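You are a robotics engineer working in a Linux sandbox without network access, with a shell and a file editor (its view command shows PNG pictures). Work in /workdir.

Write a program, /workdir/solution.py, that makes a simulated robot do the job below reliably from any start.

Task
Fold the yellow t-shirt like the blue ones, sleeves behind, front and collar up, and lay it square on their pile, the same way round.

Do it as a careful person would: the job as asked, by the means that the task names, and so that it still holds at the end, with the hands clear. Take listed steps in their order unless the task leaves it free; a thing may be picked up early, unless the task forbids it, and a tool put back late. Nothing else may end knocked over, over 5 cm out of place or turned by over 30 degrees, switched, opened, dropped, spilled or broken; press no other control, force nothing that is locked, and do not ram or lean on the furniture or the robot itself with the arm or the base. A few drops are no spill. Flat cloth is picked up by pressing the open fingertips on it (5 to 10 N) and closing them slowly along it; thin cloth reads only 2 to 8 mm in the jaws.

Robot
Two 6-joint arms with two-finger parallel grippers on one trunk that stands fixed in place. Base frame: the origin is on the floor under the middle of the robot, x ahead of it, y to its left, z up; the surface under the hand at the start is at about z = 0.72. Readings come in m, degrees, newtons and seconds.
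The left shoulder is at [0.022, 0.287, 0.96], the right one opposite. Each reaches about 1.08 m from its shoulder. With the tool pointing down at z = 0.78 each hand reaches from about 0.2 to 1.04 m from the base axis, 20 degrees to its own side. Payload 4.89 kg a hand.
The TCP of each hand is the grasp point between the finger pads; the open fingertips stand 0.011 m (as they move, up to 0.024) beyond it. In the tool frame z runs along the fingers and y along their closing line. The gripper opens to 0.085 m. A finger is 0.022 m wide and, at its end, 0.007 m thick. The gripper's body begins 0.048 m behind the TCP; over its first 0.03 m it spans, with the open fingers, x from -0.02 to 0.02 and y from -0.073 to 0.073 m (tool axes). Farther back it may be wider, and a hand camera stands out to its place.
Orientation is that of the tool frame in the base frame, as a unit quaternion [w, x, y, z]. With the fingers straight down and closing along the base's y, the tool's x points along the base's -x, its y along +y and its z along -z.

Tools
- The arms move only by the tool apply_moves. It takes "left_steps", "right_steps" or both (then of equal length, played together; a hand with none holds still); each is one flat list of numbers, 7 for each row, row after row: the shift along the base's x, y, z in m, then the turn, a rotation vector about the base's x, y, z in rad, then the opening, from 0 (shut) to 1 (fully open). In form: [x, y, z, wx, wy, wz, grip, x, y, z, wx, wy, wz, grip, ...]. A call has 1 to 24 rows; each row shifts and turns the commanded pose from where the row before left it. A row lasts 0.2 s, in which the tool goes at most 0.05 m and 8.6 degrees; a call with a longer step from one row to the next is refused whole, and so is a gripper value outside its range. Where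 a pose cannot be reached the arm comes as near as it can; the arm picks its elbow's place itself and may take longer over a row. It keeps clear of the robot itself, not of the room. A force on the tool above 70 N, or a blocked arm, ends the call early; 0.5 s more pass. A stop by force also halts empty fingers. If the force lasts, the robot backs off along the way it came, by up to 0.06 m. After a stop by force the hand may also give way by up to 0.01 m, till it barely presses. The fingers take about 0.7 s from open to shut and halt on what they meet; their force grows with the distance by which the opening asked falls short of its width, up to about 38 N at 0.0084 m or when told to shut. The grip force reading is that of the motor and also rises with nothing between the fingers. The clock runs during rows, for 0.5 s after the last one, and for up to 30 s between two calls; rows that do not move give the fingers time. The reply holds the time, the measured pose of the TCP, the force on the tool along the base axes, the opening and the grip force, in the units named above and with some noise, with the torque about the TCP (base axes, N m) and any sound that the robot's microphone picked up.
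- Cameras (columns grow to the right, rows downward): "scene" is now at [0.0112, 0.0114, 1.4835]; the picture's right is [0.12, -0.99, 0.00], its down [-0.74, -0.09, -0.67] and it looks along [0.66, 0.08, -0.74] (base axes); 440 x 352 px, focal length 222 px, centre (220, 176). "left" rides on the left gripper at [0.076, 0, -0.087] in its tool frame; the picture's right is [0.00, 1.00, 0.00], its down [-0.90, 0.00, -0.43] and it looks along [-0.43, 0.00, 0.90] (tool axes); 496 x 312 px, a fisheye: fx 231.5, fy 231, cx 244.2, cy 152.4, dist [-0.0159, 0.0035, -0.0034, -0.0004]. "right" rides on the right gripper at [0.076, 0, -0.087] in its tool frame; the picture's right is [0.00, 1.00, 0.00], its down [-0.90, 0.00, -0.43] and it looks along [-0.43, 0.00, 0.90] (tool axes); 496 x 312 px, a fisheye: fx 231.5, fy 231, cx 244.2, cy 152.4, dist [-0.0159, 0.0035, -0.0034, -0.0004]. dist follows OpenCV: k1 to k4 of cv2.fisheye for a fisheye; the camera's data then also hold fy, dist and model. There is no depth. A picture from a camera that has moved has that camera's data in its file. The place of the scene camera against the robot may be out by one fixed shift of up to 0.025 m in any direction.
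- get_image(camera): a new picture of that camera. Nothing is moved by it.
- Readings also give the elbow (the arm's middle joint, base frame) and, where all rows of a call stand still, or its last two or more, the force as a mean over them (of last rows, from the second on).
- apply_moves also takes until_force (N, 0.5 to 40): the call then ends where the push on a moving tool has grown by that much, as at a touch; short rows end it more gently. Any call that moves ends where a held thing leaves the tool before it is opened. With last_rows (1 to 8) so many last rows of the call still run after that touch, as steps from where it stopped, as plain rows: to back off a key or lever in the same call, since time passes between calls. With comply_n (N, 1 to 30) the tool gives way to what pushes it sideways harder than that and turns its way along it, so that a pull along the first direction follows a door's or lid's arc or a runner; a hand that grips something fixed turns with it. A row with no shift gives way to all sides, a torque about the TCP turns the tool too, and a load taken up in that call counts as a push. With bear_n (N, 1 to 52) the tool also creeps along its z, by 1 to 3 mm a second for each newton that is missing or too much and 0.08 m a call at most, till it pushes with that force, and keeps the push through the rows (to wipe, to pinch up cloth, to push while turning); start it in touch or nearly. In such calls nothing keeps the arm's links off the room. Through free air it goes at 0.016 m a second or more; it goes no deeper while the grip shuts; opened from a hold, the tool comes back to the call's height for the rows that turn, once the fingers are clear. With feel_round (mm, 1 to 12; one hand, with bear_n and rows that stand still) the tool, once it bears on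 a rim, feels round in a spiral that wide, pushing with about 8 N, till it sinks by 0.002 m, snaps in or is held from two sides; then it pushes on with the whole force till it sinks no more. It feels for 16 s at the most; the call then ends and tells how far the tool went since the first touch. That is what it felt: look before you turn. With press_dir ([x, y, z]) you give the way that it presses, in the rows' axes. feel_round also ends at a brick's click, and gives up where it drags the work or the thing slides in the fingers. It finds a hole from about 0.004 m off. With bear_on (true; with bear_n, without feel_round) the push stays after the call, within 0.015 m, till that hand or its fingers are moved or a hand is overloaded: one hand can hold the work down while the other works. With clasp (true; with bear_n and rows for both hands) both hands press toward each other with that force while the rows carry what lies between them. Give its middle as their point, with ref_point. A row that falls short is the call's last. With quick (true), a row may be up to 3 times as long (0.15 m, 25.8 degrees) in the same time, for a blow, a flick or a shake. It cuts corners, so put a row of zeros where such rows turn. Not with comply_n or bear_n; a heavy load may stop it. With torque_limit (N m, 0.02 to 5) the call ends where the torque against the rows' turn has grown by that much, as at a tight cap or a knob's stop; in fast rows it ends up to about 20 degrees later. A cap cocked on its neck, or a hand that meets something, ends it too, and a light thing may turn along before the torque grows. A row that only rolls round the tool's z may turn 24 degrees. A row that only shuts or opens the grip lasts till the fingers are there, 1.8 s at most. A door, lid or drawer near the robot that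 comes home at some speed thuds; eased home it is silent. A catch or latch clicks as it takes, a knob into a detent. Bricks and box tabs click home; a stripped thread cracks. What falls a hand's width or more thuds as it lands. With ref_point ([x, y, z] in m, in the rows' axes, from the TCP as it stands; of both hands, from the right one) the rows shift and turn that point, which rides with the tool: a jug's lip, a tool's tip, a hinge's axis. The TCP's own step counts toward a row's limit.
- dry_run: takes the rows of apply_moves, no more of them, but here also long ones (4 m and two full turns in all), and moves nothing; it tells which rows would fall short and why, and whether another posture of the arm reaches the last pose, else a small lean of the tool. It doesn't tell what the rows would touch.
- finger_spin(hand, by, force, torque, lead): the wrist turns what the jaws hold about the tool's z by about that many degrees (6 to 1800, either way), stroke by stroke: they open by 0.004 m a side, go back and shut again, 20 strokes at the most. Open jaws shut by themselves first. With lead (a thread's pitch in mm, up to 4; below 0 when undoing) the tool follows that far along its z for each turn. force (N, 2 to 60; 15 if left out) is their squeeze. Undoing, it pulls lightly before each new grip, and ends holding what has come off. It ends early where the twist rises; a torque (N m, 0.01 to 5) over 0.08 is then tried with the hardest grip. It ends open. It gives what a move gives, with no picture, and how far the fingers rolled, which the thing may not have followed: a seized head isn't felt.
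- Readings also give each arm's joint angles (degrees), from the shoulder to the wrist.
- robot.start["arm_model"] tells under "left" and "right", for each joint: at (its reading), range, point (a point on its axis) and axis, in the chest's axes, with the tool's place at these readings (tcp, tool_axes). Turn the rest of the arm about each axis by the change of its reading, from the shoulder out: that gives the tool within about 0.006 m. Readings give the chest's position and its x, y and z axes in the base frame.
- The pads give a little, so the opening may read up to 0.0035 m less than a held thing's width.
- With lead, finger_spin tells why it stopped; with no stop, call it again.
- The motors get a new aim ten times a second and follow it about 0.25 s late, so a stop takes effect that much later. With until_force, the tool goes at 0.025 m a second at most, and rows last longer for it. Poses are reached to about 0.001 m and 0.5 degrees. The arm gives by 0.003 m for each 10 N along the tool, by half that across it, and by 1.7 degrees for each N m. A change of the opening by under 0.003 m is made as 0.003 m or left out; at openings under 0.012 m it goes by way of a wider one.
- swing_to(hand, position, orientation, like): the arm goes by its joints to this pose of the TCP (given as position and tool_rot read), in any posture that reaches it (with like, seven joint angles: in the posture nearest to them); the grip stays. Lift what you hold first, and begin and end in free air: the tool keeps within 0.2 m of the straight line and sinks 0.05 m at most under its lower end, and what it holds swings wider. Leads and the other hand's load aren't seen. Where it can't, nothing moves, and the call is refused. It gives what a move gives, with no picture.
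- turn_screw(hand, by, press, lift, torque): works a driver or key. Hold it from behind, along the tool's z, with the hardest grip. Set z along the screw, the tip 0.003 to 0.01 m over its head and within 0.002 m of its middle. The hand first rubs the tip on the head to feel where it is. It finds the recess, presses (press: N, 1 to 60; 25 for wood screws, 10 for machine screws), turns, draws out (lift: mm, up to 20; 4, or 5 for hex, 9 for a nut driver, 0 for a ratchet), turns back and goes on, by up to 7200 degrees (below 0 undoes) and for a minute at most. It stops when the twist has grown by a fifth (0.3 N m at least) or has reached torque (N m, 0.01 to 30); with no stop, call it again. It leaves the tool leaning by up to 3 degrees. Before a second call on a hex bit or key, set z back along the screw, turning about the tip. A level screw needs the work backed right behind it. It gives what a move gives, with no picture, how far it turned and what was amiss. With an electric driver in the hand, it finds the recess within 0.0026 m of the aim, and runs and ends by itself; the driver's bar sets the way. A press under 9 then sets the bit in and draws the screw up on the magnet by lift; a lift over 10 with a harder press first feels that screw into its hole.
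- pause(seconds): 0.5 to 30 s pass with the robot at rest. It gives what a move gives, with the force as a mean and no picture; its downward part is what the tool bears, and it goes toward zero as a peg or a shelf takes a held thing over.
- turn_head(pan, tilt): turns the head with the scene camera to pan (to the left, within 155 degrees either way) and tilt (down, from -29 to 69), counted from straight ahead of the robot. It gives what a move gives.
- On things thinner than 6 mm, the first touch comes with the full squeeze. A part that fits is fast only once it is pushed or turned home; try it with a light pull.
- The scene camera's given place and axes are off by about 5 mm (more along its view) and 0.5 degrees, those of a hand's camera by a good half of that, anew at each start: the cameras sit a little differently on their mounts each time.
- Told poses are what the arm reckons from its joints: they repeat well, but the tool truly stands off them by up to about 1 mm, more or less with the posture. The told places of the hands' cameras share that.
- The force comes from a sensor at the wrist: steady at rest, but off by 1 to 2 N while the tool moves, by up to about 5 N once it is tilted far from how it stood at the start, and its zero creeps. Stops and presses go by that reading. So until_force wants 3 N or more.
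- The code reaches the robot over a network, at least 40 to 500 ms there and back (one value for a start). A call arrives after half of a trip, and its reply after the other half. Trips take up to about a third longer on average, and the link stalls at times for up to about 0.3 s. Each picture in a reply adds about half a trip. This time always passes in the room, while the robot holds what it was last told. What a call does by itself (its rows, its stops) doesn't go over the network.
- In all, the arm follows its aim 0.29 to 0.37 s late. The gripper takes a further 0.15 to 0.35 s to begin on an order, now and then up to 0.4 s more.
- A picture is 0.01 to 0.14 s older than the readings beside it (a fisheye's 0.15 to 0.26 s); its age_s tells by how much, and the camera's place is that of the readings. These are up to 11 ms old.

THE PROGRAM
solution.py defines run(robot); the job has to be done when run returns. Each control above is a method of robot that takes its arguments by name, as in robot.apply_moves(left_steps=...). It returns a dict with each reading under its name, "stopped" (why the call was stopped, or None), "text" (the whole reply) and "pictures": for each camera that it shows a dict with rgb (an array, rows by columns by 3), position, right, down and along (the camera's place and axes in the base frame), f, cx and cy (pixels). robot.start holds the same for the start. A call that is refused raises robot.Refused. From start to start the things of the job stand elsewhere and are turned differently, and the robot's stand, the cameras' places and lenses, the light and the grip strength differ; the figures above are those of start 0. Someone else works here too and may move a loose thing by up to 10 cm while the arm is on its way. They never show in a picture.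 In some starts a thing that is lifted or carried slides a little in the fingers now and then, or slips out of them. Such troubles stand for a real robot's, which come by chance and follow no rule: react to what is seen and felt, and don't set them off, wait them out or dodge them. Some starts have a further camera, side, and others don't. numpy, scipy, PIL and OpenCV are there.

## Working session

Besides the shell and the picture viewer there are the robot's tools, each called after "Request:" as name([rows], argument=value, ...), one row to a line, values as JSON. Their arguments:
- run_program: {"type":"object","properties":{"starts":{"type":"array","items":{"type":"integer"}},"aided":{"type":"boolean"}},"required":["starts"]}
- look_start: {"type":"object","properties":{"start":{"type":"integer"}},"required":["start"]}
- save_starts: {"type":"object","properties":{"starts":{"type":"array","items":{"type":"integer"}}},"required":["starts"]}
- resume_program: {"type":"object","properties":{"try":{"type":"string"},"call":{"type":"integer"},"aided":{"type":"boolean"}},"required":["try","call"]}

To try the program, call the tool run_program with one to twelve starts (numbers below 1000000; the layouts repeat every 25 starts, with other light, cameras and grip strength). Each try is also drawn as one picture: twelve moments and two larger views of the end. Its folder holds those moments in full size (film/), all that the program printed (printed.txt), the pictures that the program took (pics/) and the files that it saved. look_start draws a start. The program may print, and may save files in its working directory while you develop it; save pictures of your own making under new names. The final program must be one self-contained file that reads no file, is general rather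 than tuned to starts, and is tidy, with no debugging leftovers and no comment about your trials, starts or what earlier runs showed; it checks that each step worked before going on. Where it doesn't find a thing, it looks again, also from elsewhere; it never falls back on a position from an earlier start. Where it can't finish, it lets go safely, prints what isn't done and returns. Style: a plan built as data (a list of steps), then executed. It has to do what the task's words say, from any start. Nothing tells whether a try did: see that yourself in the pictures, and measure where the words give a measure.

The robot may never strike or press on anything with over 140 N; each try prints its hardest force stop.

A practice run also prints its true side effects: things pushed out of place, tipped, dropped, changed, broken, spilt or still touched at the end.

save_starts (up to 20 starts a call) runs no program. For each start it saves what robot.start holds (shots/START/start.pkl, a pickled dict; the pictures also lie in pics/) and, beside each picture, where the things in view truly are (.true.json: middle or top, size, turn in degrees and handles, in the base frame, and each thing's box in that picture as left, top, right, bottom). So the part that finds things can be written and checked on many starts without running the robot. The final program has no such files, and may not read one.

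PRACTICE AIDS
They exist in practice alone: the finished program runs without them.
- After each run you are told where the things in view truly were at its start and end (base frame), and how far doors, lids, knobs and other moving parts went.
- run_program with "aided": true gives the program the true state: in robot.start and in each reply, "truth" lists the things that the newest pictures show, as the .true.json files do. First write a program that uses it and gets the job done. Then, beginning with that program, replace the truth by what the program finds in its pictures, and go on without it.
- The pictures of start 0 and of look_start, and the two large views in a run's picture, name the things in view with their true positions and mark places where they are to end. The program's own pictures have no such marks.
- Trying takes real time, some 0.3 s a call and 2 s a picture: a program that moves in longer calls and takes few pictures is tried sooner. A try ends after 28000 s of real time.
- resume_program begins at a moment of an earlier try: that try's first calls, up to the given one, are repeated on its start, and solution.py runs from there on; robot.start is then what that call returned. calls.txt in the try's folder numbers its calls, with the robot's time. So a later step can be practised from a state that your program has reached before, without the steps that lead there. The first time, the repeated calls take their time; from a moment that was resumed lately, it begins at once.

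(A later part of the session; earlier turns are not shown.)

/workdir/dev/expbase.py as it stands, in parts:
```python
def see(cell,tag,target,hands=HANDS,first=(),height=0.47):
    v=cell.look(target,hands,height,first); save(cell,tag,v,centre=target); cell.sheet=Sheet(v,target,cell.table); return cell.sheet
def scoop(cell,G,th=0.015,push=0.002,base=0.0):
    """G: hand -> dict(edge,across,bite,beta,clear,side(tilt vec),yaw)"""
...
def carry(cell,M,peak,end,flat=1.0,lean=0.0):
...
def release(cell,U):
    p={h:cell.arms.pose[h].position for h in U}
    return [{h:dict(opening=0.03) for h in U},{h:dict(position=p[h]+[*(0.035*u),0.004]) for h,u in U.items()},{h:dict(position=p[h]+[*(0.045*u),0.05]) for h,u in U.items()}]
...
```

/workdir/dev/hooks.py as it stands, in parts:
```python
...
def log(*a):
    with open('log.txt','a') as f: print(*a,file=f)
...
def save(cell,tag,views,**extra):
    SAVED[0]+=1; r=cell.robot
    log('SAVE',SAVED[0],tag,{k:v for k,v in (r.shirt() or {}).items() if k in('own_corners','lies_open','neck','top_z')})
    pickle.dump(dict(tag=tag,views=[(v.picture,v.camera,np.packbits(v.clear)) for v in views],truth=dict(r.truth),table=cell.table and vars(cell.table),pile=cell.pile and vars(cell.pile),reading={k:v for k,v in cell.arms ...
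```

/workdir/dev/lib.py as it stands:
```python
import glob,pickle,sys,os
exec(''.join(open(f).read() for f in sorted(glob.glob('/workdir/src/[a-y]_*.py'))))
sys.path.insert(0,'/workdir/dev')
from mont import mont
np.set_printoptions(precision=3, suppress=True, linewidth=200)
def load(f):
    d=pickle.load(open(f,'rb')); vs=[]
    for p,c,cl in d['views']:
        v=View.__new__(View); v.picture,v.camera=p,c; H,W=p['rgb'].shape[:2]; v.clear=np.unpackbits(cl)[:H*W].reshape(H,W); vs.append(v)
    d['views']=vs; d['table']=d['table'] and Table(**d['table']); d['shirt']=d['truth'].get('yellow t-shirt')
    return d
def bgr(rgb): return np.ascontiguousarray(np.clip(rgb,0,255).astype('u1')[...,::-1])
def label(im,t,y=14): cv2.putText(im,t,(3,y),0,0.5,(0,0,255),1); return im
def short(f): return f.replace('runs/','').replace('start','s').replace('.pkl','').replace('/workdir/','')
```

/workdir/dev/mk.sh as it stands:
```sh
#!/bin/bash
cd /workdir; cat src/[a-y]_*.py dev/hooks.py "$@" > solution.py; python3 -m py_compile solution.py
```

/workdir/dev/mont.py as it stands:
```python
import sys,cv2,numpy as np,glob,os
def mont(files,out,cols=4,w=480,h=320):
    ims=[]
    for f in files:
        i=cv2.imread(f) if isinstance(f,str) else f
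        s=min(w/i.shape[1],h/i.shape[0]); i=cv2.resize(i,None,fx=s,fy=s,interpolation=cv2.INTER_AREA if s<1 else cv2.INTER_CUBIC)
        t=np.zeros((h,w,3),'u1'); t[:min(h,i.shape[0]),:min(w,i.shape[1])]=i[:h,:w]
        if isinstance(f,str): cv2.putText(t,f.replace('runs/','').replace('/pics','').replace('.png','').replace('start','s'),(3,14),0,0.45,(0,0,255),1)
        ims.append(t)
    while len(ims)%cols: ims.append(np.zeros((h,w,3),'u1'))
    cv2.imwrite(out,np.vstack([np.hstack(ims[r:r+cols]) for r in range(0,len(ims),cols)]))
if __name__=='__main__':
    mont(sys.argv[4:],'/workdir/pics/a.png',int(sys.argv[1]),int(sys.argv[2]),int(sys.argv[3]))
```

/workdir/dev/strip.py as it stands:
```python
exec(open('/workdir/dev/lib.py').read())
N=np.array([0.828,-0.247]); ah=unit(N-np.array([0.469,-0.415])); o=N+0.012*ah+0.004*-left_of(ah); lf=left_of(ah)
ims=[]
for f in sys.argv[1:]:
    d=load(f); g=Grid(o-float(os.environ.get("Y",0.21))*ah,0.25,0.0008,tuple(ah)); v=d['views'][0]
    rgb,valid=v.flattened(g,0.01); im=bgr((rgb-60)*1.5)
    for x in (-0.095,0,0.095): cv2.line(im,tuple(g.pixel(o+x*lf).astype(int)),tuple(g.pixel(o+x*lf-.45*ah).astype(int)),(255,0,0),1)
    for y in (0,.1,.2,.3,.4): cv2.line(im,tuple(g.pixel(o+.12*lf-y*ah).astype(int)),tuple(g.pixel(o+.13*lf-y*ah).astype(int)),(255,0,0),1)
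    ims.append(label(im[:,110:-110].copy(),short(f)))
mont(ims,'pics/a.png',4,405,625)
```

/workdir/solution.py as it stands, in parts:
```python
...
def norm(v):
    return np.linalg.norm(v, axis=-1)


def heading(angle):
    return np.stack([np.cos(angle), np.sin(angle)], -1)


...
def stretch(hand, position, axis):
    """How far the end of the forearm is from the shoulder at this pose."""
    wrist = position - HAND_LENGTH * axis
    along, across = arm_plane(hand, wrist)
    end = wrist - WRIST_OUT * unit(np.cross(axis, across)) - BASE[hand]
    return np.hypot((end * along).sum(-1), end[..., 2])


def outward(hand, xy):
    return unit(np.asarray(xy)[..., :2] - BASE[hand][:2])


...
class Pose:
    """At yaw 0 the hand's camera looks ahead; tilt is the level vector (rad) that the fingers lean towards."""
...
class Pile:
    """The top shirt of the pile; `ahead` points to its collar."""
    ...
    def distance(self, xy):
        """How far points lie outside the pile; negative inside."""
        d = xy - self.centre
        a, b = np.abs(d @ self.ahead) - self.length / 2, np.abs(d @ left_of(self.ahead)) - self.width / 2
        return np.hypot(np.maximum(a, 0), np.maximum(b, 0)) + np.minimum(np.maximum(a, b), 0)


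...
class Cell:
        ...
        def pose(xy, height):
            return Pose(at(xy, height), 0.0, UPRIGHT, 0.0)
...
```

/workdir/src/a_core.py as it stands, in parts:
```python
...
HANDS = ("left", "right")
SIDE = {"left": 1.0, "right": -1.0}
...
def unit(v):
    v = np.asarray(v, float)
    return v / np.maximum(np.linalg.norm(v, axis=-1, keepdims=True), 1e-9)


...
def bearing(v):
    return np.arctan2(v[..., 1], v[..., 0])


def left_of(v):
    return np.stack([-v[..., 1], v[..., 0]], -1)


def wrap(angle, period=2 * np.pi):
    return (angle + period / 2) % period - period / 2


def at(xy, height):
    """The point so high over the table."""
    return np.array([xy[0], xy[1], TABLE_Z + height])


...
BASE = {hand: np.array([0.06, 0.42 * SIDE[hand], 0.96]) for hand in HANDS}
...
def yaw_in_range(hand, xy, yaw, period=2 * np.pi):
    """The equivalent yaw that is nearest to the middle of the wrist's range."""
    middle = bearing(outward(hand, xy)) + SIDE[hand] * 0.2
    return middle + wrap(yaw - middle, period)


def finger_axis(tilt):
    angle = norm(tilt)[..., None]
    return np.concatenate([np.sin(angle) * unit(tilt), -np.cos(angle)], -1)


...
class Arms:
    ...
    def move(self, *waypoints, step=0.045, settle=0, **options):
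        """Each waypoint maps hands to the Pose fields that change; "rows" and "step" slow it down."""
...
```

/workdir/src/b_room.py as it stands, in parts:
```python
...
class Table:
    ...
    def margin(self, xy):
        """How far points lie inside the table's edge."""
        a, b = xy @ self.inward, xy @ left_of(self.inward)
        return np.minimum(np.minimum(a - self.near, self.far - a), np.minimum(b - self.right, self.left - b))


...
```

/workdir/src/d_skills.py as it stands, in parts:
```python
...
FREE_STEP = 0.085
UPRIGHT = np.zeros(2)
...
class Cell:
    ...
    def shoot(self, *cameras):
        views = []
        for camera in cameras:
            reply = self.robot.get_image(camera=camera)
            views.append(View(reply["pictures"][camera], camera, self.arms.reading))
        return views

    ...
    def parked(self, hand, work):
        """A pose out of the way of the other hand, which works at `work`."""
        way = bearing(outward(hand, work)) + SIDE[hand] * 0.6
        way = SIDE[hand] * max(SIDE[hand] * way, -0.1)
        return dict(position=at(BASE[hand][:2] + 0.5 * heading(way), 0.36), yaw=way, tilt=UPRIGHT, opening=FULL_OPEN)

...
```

View /workdir/runs/014_start9/film.png

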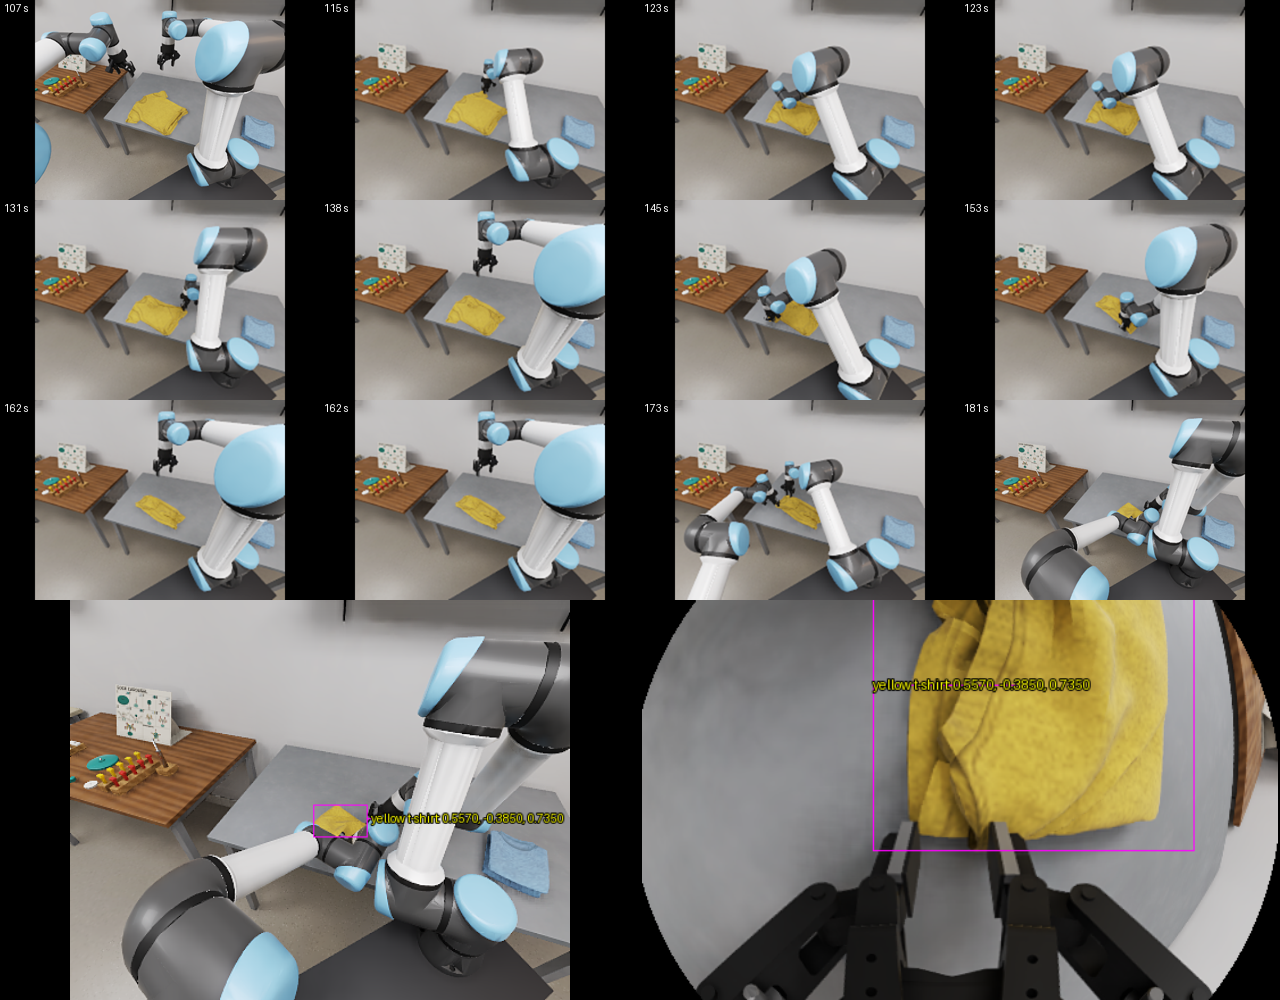

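```bash
cd /workdir; cat > dev/exp5.py <<'EOF'
def body(cell,a,robot):
    N=np.array([0.828,-0.247]); ah=unit(N-np.array([0.469,-0.415])); o=N+0.012*ah+0.004*-left_of(ah); lf=left_of(ah); o=o-0.004*lf
    P=lambda x,y:o+x*lf-y*ah
    h='right'; mid=P(0,0.25)
    def pair(x,y,bite,beta,th):
        G={hand:dict(edge=P(sg*x,y),across=ah,bite=bite,beta=beta,side=-sg*lf*0.24,yaw=yaw_in_range(hand,o,bearing(-lf))) for hand,sg in SIDE.items()}
        a.move({'right':dict(position=at(P(-0.15,y),0.2),yaw=G['right']['yaw'],tilt=G['right']['side'])},step=FREE_STEP)
        return scoop(cell,G,th=th)
    p=pair(0.066,0.432,0.035,4,0.025)
    M={k:(v,v-2*(0.222+(v-o)@ah)*ah-0.015*ah) for k,v in p.items()}
    first=carry(cell,M,0.14,0.025,lean=22)
    sh=see(cell,'half',P(0,0.13),[h],first+[{'left':cell.parked('left',mid)}],height=0.36)
    d=sh.outline-o; yf=(-d@ah)[abs(d@lf)<0.01].max(); log('fold',yf)
    p=pair(0.072,yf-0.004,0.035,6,0.035)
    T={k:-sg*lf*0.2 for k,sg in SIDE.items()}
    def both(y,z,lean=0,x=0.074):
        return {k:dict(position=at(P(sg*x,y),z)-0.024*finger_axis(T[k]-lean*ah),tilt=T[k]-lean*ah) for k,sg in SIDE.items()}
    a.move(both(yf-0.07,0.1),both(yf-0.15,0.2),both(yf-0.15,0.24),both(0.3,0.24),step=0.035,settle=3)
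    save(cell,'hang',cell.shoot('scene','left','right'),centre=mid)
    a.move(both(0.29,0.2),both(0.15,0.1,0.2),both(0.07,0.025,0.4),step=0.03); log('carried',a.reading['left_opening'],a.reading['right_opening'])
    see(cell,'packet',P(0,0.18),[h],release(cell,{k:ah for k in HANDS})+[{'left':cell.parked('left',mid)}],height=0.36)
EOF
dev/mk.sh dev/expbase.py dev/exp5.py; cat > dev/after.sh <<'EOF'
cd /workdir; r=$(ls -d runs/* | tail -1); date; echo $r; grep -v '^  ' $r/log.txt | grep -e PINCH -e carried -e '^hem' -e '^fold' -e '^\[' -e Setback -e 'short by' -e Error| sed 's/np.float64//g' | cut -c1-330; tail -1 $r/calls.txt
EOF
```

```text
(no output)
```

Request:
resume_program(try="013_start9", call=70, aided=true)

```text
start 9: the program ran to its end; ended at 214 s after 20 calls; force stops 0; side effects: none; picture: runs/015_start9/film.png
truly, at the start (base frame, m): yellow t-shirt middle [0.36, -0.562, 0.745], its own corners (two of the hem, then the upper outer ends) [[0.313, -0.514, 0.722], [0.341, -0.578, 0.747], [0.403, -0.491, 0.721], [0.289, -0.599, 0.721]], the middle of its top edge [0.461, -0.564, 0.721], 21% lying open
truly, at the end (base frame, m): yellow t-shirt middle [0.709, -0.314, 0.734], its own corners (two of the hem, then the upper outer ends) [[0.612, -0.233, 0.729], [0.686, -0.42, 0.721], [0.665, -0.338, 0.726], [0.673, -0.362, 0.723]], the middle of its top edge [0.589, -0.361, 0.722], 35% lying open
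wall 236
```

```bash
cd /workdir; bash dev/after.sh; python3 dev/strip.py runs/015_start9/v*{half,packet}.pkl; cp pics/a.png pics/b.png; python3 dev/mont.py 2 940 400 pics/b.png $(ls runs/015_start9/pics/*.png | tail -4 | head -3)
```

```text
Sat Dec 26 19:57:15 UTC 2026
runs/015_start9
PINCH [(0.0057, [-1.9, -1.7, 8.9]), (0.0042, [-1.6, -1.2, 6.7])]
carried [0.0049, 0.0042]
fold 0.23523388368133658
PINCH [(0.0076, [-2.8, -2.3, 10.7]), (0.0065, [-4.2, -1.7, 15.7])]
carried 0.0065 0.0042
90 213.8 s get_image
```

View /workdir/pics/a.png

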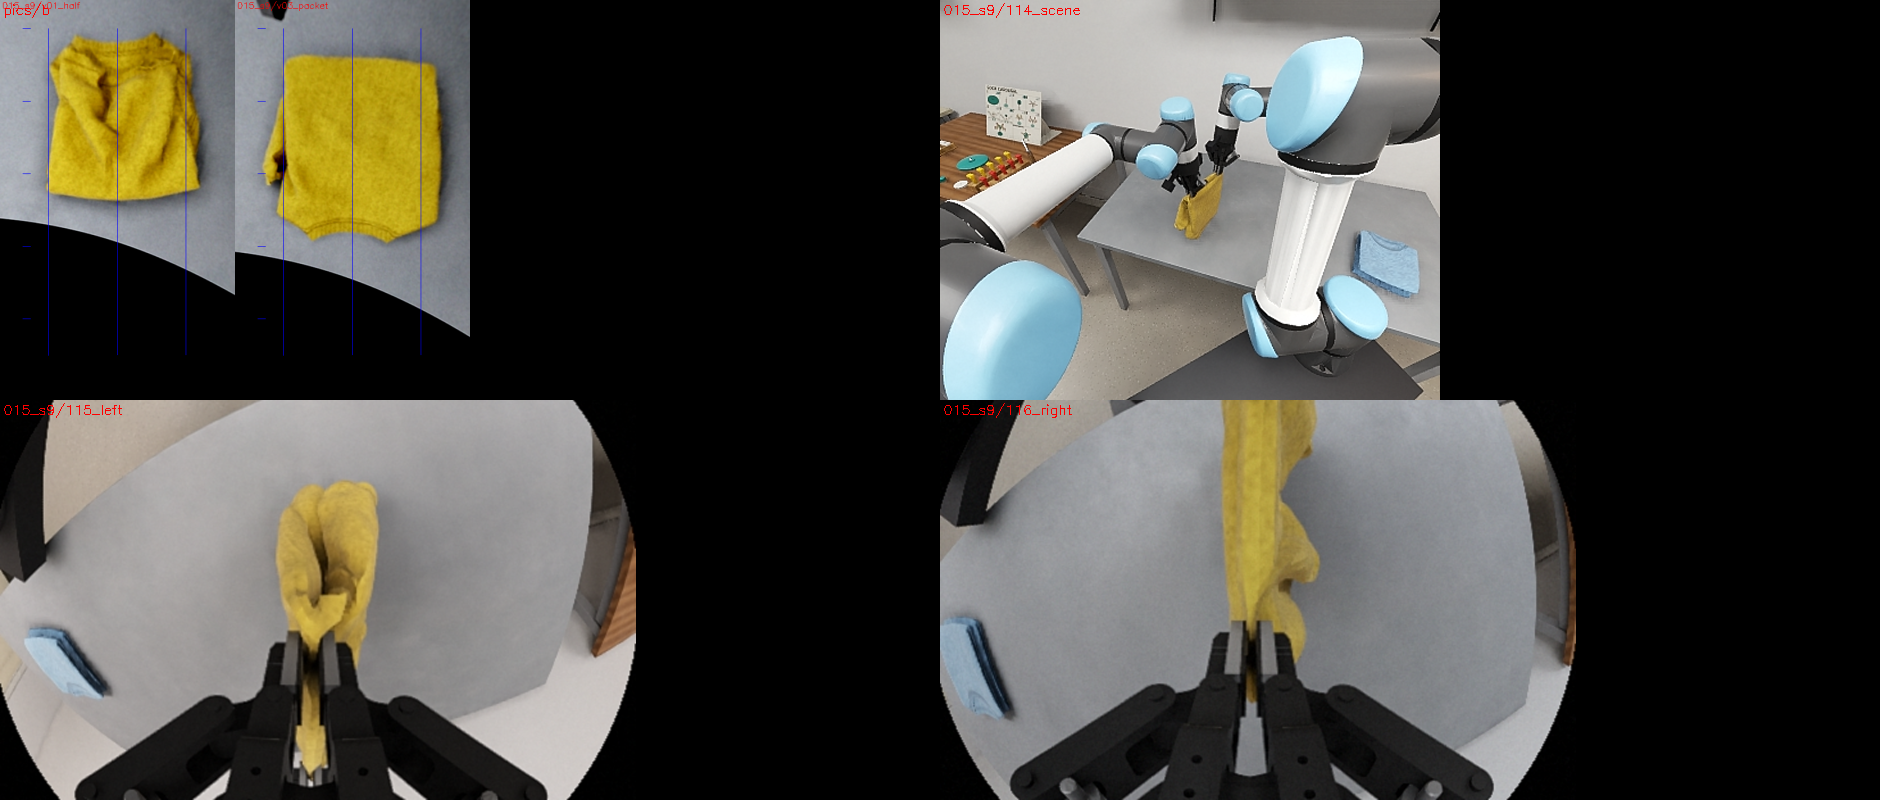

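View /workdir/pics/b.png

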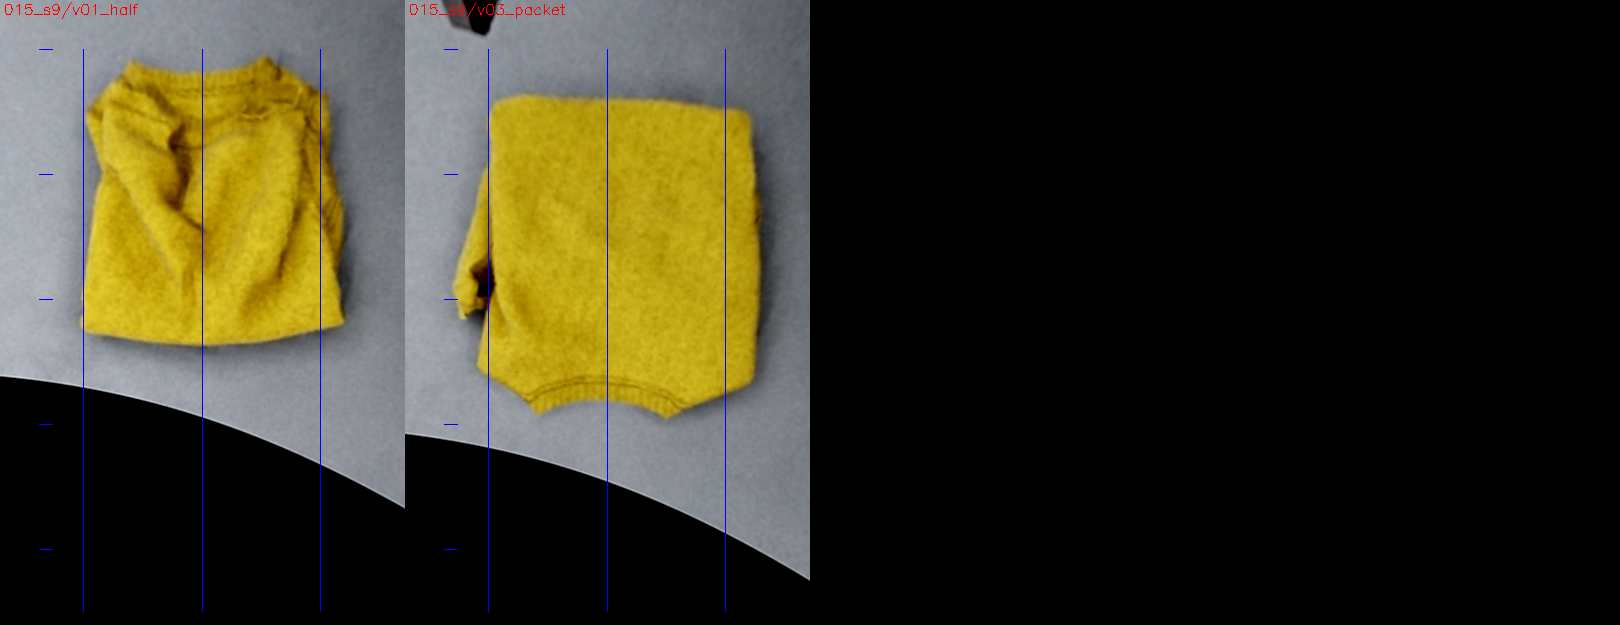

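```bash
cd /workdir; cat >> dev/expbase.py <<'EOF'
def dubins(q0,t0,q1,t1,R,s0,s1,ds=0.02):
    c0=q0+s0*R*left_of(heading(t0)); c1=q1+s1*R*left_of(heading(t1)); d=c1-c0; D=norm(d); k=(s1-s0)*R
    if D<=abs(k): return None
    t=bearing(d)-np.arcsin(k/D); L=np.sqrt(D*D-k*k)
    a0=(s0*(t-t0))%(2*np.pi); a1=(s1*(t1-t))%(2*np.pi); tot=R*(a0+a1)+L
    s=np.linspace(0,tot,int(tot/ds)+2)
    th=t0+s0*np.minimum(s/R,a0)+s1*np.maximum(s-R*a0-L,0)/R
    mid=c0-s0*R*left_of(heading(t))
    q=np.where((s<R*a0)[:,None],c0-s0*R*left_of(heading(th)),np.where((s<R*a0+L)[:,None],mid+(s-R*a0)[:,None]*heading(t),c1-s1*R*left_of(heading(th))))
    return q,th,tot
def tow(cell,h,g0,t0,g1,t1,Lh=0.21,R=0.26,straight=0.12,high=0.025,lean=0.3,step=0.03):
    a=cell.arms; pl=cell.pile
    qs=[r for s0 in (1,-1) for s1 in (1,-1) if (r:=dubins(g0-Lh*heading(t0),t0,g1-(Lh+straight)*heading(t1),t1,R,s0,s1,step*0.8))]
    q,th,tot=min(qs,key=lambda r:r[2]); n=int(straight/step/0.8)+1
    q=np.vstack([q,q[-1]+np.linspace(0,straight,n+1)[1:,None]*heading(t1)]); th=np.r_[th,[th[-1]]*n]; g=q+Lh*heading(th)
    log('[tow',tot,g[::4].round(2).tolist(),np.degrees(th[::4]).round())
    z=0.022+(pl.height+high-0.022)*np.maximum.accumulate(np.clip((0.12-pl.distance(g))/0.08,0,1)); z[-1]=pl.height+0.012
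    y0=a.pose[h].yaw
    a.move(*[{h:dict(position=at(g[i],z[i])-0.024*finger_axis(-lean*min(1,i/4)*heading(th[i])),yaw=y0+th[i]-th[0],tilt=-lean*min(1,i/4)*heading(th[i]))} for i in range(1,len(g))])
    log('carried',a.reading[h+'_opening'])
EOF
cat > dev/exp6.py <<'EOF'
def body(cell,a,robot):
    N=np.array([0.828,-0.247]); ah=unit(N-np.array([0.469,-0.415])); o=N+0.012*ah+0.004*-left_of(ah); lf=left_of(ah)
    P=lambda x,y:o+x*lf-y*ah
    h='right'; pl=cell.pile
    corner=P(-0.11,0.052); d=unit(corner-P(-0.012,0.17))
    g=scoop(cell,{h:dict(edge=corner,across=-d,bite=0.04,beta=6,yaw=yaw_in_range(h,corner,bearing(d)+np.pi/2))},th=0.03)[h]
    d1=unit(0.229*pl.ahead-0.189*left_of(pl.ahead)); g1=pl.centre+0.1145*pl.ahead-0.0945*left_of(pl.ahead)-0.035*d1
    tow(cell,h,g,bearing(d),g1,bearing(d1))
    p=a.pose[h].position
    see(cell,'placed',pl.centre,[h],[{h:dict(opening=0.03)},{h:dict(position=p+[*(0.03*d1),0.006])},{h:dict(position=p+[*(0.04*d1),0.06])}],height=0.40)
EOF
dev/mk.sh dev/expbase.py dev/exp6.py; cat > /tmp/d.py <<'EOF'
exec(open('/workdir/solution.py').read())
import os; os.chdir('/tmp')
class A: pass
cell=A(); cell.pile=pl=Pile(np.array([.148,-.877]),heading(np.radians(-59)),.189,.229,.042); cell.arms=A()
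N=np.array([0.828,-0.247]); ah=unit(N-np.array([0.469,-0.415])); o=N+0.012*ah; lf=left_of(ah); P=lambda x,y:o+x*lf-y*ah
corner=P(-0.11,0.052); d=unit(corner-P(-0.012,0.17)); h='right'
cell.arms.pose={h:Pose(0,yaw_in_range(h,corner,bearing(d)+np.pi/2),0,0)}; cell.arms.reading={'right_opening':0}
def mv(*w):
    for p in w[::3]: p=p[h]; print(p['position'],round(p['yaw']-bearing(outward(h,p['position']))+.2,2),round(stretch(h,p['position'],finger_axis(p['tilt'])),2))
cell.arms.move=mv
d1=unit(0.229*pl.ahead-0.189*left_of(pl.ahead)); g1=pl.centre+0.1145*pl.ahead-0.0945*left_of(pl.ahead)-0.035*d1
tow(cell,h,corner-.04*d,bearing(d),g1,bearing(d1))
EOF
python3 /tmp/d.py
```

```text
[ 0.829 -0.34   0.766] 1.5 0.68
[ 0.907 -0.283  0.765] 1.72 0.83
[ 0.962 -0.207  0.765] 1.93 0.9
[ 0.994 -0.119  0.765] 2.13 0.95
[ 1.    -0.026  0.765] 2.32 0.98
[0.981 0.066 0.765] 2.51 0.99
[0.937 0.149 0.765] 2.69 0.99
[0.873 0.216 0.765] 2.88 0.96
[0.792 0.264 0.765] 3.07 0.92
[0.702 0.288 0.765] 3.26 0.86
[0.609 0.286 0.765] 3.47 0.78
[0.519 0.258 0.765] 3.68 0.69
[0.441 0.207 0.765] 3.9 0.59
[0.379 0.137 0.765] 4.16 0.48
[0.339 0.053 0.765] 4.45 0.37
[ 0.324 -0.039  0.765] 4.79 0.27
[ 0.334 -0.132  0.765] 5.23 0.2
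[ 0.332 -0.209  0.765] 5.49 0.16
[ 0.308 -0.277  0.765] 5.63 0.1
[ 0.285 -0.345  0.765] 5.83 0.07
[ 0.262 -0.413  0.765] 6.12 0.07
[ 0.238 -0.481  0.765] 6.48 0.08
[ 0.215 -0.549  0.765] 6.85 0.12
[ 0.191 -0.617  0.765] 7.14 0.17
[ 0.168 -0.685  0.804] 7.34 0.24
[ 0.144 -0.754  0.81 ] 7.47 0.31
[ 0.121 -0.822  0.81 ] 7.57 0.37
[ 0.145 -0.897  0.81 ] 7.73 0.46
[ 0.136 -0.957  0.81 ] 7.76 0.51
```

```bash
cd /workdir; python3 - <<'EOF'
s=open('dev/expbase.py').read()
a=s.index('def dubins'); b=s.index("    log('[tow'")
s=s[:a]+'''def plan_tow(cell,h,g0,t0,g1,t1,Lh=0.21):
    A,B,D0,D1=(v.reshape(-1,1) for v in np.meshgrid(*[np.array([.04,.1,.17,.25,.35,.47,.6])]*2,np.radians(np.linspace(-55,55,7)),np.radians(np.linspace(-60,60,13))))
    s=np.linspace(0,1,36)[:,None]; c0=g0+A[...,None]*heading(t0+D0); c1=g1-B[...,None]*heading(t1+D1)
    g=(1-s)**3*g0+3*s*(1-s)**2*c0+3*s*s*(1-s)*c1+s**3*g1
    d=np.diff(g,axis=1); ds=norm(d); way=bearing(d); th=np.full((len(g),len(s)),t0)
    for i in range(len(s)-1): th[:,i+1]=th[:,i]+np.sin(way[:,i]-th[:,i])*ds[:,i]/Lh
    steer=np.abs(wrap(way-th[:,:-1])); r=norm(g-BASE[h][:2])
    cost=ds.sum(1)*0.3+(steer**4*ds).sum(1)*4+40*wrap(th[:,-1]-t1)**2+20*np.maximum(r.max(1)-0.9,0)+20*np.maximum(0.4-r.min(1),0)+10*np.maximum(0.12-cell.table.margin(g-0.12*heading(th)).min(1),0)
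    k=cost.argmin(); L=np.r_[0,np.cumsum(ds[k])]; u=np.linspace(0,L[-1],int(L[-1]/0.03)+2)
    log('[plan',cost[k],np.degrees(steer[k].max()),np.degrees(wrap(th[k,-1]-t1)))
    return np.stack([np.interp(u,L,g[k,:,i]) for i in (0,1)],-1),np.interp(u,L,th[k]),L[-1]
def tow(cell,h,g0,t0,g1,t1,Lh=0.21,high=0.025,lean=0.3):
    a=cell.arms; pl=cell.pile
    g,th,tot=plan_tow(cell,h,g0,t0,g1,t1,Lh)
'''+s[b:]
open('dev/expbase.py','w').write(s)
EOF
dev/mk.sh dev/expbase.py dev/exp6.py; sed -i 's/^N=np/cell.table=Table(np.array([0.706,-0.708]),0.480,1.225,-0.80,0.598); log=print\nN=np/' /tmp/d.py; python3 /tmp/d.py
```

```text
[plan 6.057385484465362 69.08913934155376 -9.011888277331554
[tow 1.1922144842763653 [[0.8, -0.35], [0.82, -0.47], [0.79, -0.58], [0.69, -0.64], [0.57, -0.67], [0.45, -0.69], [0.33, -0.7], [0.22, -0.72], [0.11, -0.77], [0.08, -0.88], [0.13, -0.99]] [ -15.  -41.  -69.  -99. -126. -146. -159. -164. -159. -136. -108.]
[ 0.81  -0.383  0.766] 1.35 0.66
[ 0.829 -0.474  0.765] 1.12 0.73
[ 0.807 -0.562  0.765] 0.89 0.7
[ 0.741 -0.624  0.765] 0.6 0.63
[ 0.656 -0.659  0.765] 0.3 0.54
[ 0.567 -0.677  0.765] 0.04 0.45
[ 0.477 -0.689  0.765] -0.14 0.36
[ 0.387 -0.697  0.765] -0.21 0.29
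[ 0.298 -0.707  0.765] -0.16 0.23
[ 0.21  -0.723  0.807] 0.02 0.23
[ 0.127 -0.755  0.81 ] 0.32 0.25
[ 0.075 -0.825  0.81 ] 0.69 0.34
[ 0.087 -0.915  0.81 ] 1.04 0.45
[ 0.129 -0.996  0.797] 1.35 0.55
carried 0
```

```bash
cd /workdir; for f in dev/exp6.py /tmp/d.py; do sed -i 's/d1=unit(0.229\*pl.ahead/d1=unit(-0.229*pl.ahead/; s/g1=pl.centre+0.1145/g1=pl.centre-0.1145/' $f; done; dev/mk.sh dev/expbase.py dev/exp6.py; python3 /tmp/d.py
```

```text
[plan 0.9869095416868171 39.39484347446968 -0.9647325412295703
[tow 1.3176636327023559 [[0.8, -0.35], [0.86, -0.46], [0.88, -0.57], [0.85, -0.69], [0.79, -0.79], [0.71, -0.88], [0.6, -0.93], [0.49, -0.97], [0.37, -0.97], [0.25, -0.95], [0.14, -0.91], [0.04, -0.84]] [ -15.  -35.  -55.  -76.  -96. -114. -131. -146. -160. -174. -188. -200.]
[ 0.819 -0.378  0.766] 1.37 0.67
[ 0.865 -0.461  0.765] 1.21 0.76
[ 0.882 -0.55   0.765] 1.05 0.78
[ 0.874 -0.64   0.765] 0.89 0.79
[ 0.842 -0.725  0.765] 0.73 0.77
[ 0.792 -0.801  0.765] 0.58 0.75
[ 0.727 -0.864  0.765] 0.44 0.71
[ 0.652 -0.914  0.765] 0.33 0.67
[ 0.569 -0.951  0.765] 0.23 0.63
[ 0.481 -0.972  0.765] 0.14 0.58
[ 0.391 -0.978  0.765] 0.07 0.53
[ 0.301 -0.969  0.807] 0.01 0.48
[ 0.215 -0.944  0.81 ] -0.05 0.43
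[ 0.133 -0.905  0.81 ] -0.09 0.37
[ 0.058 -0.855  0.81 ] -0.1 0.31
carried 0
```

Request:
resume_program(try="015_start9", call=90, aided=true)

```text
start 9: the program ran to its end; ended at 236 s after 7 calls; force stops 0; side effects: none; picture: runs/016_start9/film.png
truly, at the start (base frame, m): yellow t-shirt middle [0.36, -0.562, 0.745], its own corners (two of the hem, then the upper outer ends) [[0.313, -0.514, 0.722], [0.341, -0.578, 0.747], [0.403, -0.491, 0.721], [0.289, -0.599, 0.721]], the middle of its top edge [0.461, -0.564, 0.721], 21% lying open
truly, at the end (base frame, m): yellow t-shirt middle [0.137, -0.913, 0.765], its own corners (two of the hem, then the upper outer ends) [[0.236, -1.02, 0.732], [0.181, -0.886, 0.774], [0.185, -0.897, 0.782], [0.179, -0.887, 0.776]], the middle of its top edge [0.244, -0.873, 0.74], 35% lying open; folded blue t-shirt middle [0.091, -0.838, 0.751], turned -164.0 degrees; folded blue t-shirt middle [0.14, -0.87, 0.73], turned -154.0 degrees
wall 168
```

```bash
cd /workdir; bash dev/after.sh; ls runs/016_start9/film; python3 dev/mont.py 2 800 520 $(ls runs/016_start9/pics/*.png | tail -1) $(ls runs/016_start9/film/*.png | tail -1)
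```

```text
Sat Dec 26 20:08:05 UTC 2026
runs/016_start9
PINCH [(0.0068, [3.7, -0.8, 13.6])]
[plan 0.9942366041040864 39.56302961556295 -1.0517039530312027
[tow 1.3169672127597793 [[0.8, -0.36], [0.86, -0.46], [0.88, -0.58], [0.85, -0.69], [0.79, -0.8], [0.71, -0.88], [0.6, -0.94], [0.49, -0.97], [0.37, -0.98], [0.25, -0.95], [0.14, -0.91], [0.04, -0.84]] [ -15.  -35.  -55.  -76.  -96. -114. -131. -146. -161. -175. -188. -201.]
carried 0.0065
97 235.2 s get_image
00_162s.png
01_172s.png
02_172s.png
03_185s.png
04_197s.png
05_197s.png
06_209s.png
07_209s.png
08_221s.png
09_235s.png
10_235s.png
11_236s.png
```

View /workdir/pics/a.png

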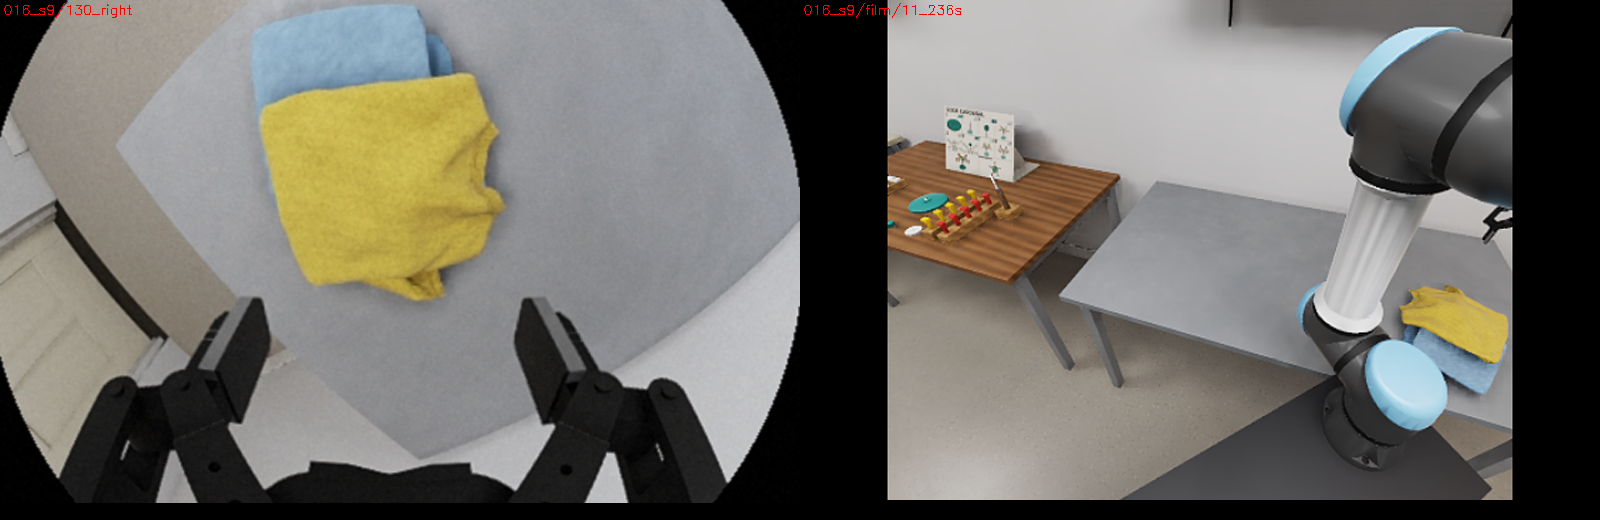

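```bash
cd /workdir; cat > dev/exp7.py <<'EOF'
def body(cell,a,robot):
    N=np.array([0.828,-0.247]); ah=unit(N-np.array([0.469,-0.415])); o=N+0.012*ah+0.004*-left_of(ah); lf=left_of(ah)
    P=lambda x,y:o+x*lf-y*ah
    h='right'; pl=cell.pile
    if MODE=='mid':
        e=P(-0.012,0.04); d=ah; bite=0.05; L=0.245-0.03; d1=-pl.ahead; g1=pl.centre+(0.1145-0.03)*d1
    else:
        e=P(-0.11,0.052); d=unit(e-P(-0.012,0.17)); bite=0.055; L=0.29-0.035; d1=unit(-0.229*pl.ahead+0.189*left_of(pl.ahead)); g1=pl.centre+(0.148-0.04)*d1
    turn=wrap(bearing(d1)-bearing(d)); y0=yaw_in_range(h,e,bearing(d)+np.pi/2)
    y0=min((y0-np.pi,y0,y0+np.pi),key=lambda y:max(abs(y-bearing(outward(h,e))+.2),abs(y+turn-bearing(outward(h,g1))+.2)))
    g=scoop(cell,{h:dict(edge=e,across=-d,bite=bite,beta=8,yaw=y0)},th=0.03)[h]
    def W(xy,z,tilt=UPRIGHT,**k): return {h:dict(position=at(xy,z)-0.024*finger_axis(tilt),tilt=tilt,**k)}
    H=pl.height
    a.move(W(g-0.04*d,0.09),W(g-0.12*d,0.18),W(g-L*d,L+0.02),W(g-L*d,L+0.07),step=0.035)
    a.move(W(g1-L*d1,H+L+0.03,yaw=y0+turn),settle=4)
    save(cell,'hang',cell.shoot('scene',h),centre=g1)
    a.move(W(g1-L*d1,H+L-0.01),W(g1-0.6*L*d1,H+0.75*L,-0.15*d1),W(g1-0.2*L*d1,H+0.38*L,-0.3*d1),W(g1,H+0.015,-0.4*d1),step=0.03); log('carried',a.reading['right_opening'])
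    see(cell,'placed',pl.centre,[h],release(cell,{h:d1}),height=0.40)
EOF
echo "MODE='mid'" > /tmp/mode.py; dev/mk.sh dev/expbase.py dev/exp7.py /tmp/mode.py
```

```text
(no output)
```

Request:
resume_program(try="015_start9", call=90, aided=true)

```text
start 9: the program ran to its end; ended at 239 s after 10 calls; force stops 0; side effects: none; picture: runs/017_start9/film.png
truly, at the start (base frame, m): yellow t-shirt middle [0.36, -0.562, 0.745], its own corners (two of the hem, then the upper outer ends) [[0.313, -0.514, 0.722], [0.341, -0.578, 0.747], [0.403, -0.491, 0.721], [0.289, -0.599, 0.721]], the middle of its top edge [0.461, -0.564, 0.721], 21% lying open
truly, at the end (base frame, m): yellow t-shirt middle [0.147, -0.88, 0.779], its own corners (two of the hem, then the upper outer ends) [[0.153, -0.975, 0.774], [0.226, -0.891, 0.764], [0.181, -0.934, 0.768], [0.181, -0.939, 0.763]], the middle of its top edge [0.19, -0.968, 0.763], 29% lying open; folded blue t-shirt middle [0.148, -0.877, 0.751], turned -149.0 degrees; folded blue t-shirt middle [0.147, -0.875, 0.73], turned -151.0 degrees
wall 201
```

```bash
cd /workdir; bash dev/after.sh; echo "MODE='corner'" > /tmp/mode.py; dev/mk.sh dev/expbase.py dev/exp7.py /tmp/mode.py
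```

```text
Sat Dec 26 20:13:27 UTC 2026
runs/017_start9
PINCH [(0.0061, [1.7, 1.5, 8.7])]
carried 0.0049
100 238.6 s get_image
```

Request:
resume_program(try="015_start9", call=90, aided=true)

```text
start 9: the program ran to its end; ended at 240 s after 9 calls; force stops 0; side effects: child tee is still touched; picture: runs/018_start9/film.png
truly, at the start (base frame, m): yellow t-shirt middle [0.36, -0.562, 0.745], its own corners (two of the hem, then the upper outer ends) [[0.313, -0.514, 0.722], [0.341, -0.578, 0.747], [0.403, -0.491, 0.721], [0.289, -0.599, 0.721]], the middle of its top edge [0.461, -0.564, 0.721], 21% lying open
truly, at the end (base frame, m): yellow t-shirt middle [0.131, -0.892, 0.777], its own corners (two of the hem, then the upper outer ends) [[0.092, -0.977, 0.761], [0.232, -0.842, 0.761], [0.152, -0.902, 0.774], [0.111, -0.939, 0.762]], the middle of its top edge [0.165, -0.971, 0.773], 29% lying open; folded blue t-shirt middle [0.148, -0.877, 0.751], turned -149.0 degrees; folded blue t-shirt middle [0.147, -0.875, 0.73], turned -151.0 degrees
<run_path>.Setback: the right hand did not get where it was sent
wall 242
```

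```bash
cd /workdir; bash dev/after.sh; python3 dev/mont.py 3 620 440 $(ls runs/017_start9/pics/*.png | tail -3) $(ls runs/018_start9/pics/*.png | tail -3)
```

```text
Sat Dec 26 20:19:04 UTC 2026
runs/018_start9
PINCH [(0.0072, [-1.7, 0.6, 13.0])]
8 238.5 body r[ 0.164 -0.772  0.816] F[ 2.1  1.2 -0.3] o6.8  right hand out of reach, approached as far as the arm can: row 20 (row 20: the arm would meet the robot's body; short by 0.001 m and 6.0 degrees)
9 239.7 body r[ 0.164 -0.772  0.816] F[ 2.   1.2 -0.2] o6.8  right hand out of reach, approached as far as the arm can: row 1 (row 1: the arm would meet the robot's body; short by 0.001 m and 8.0 degrees)
<run_path>.Setback: the right hand did not get where it was sent
99 239.7 s apply_moves
```

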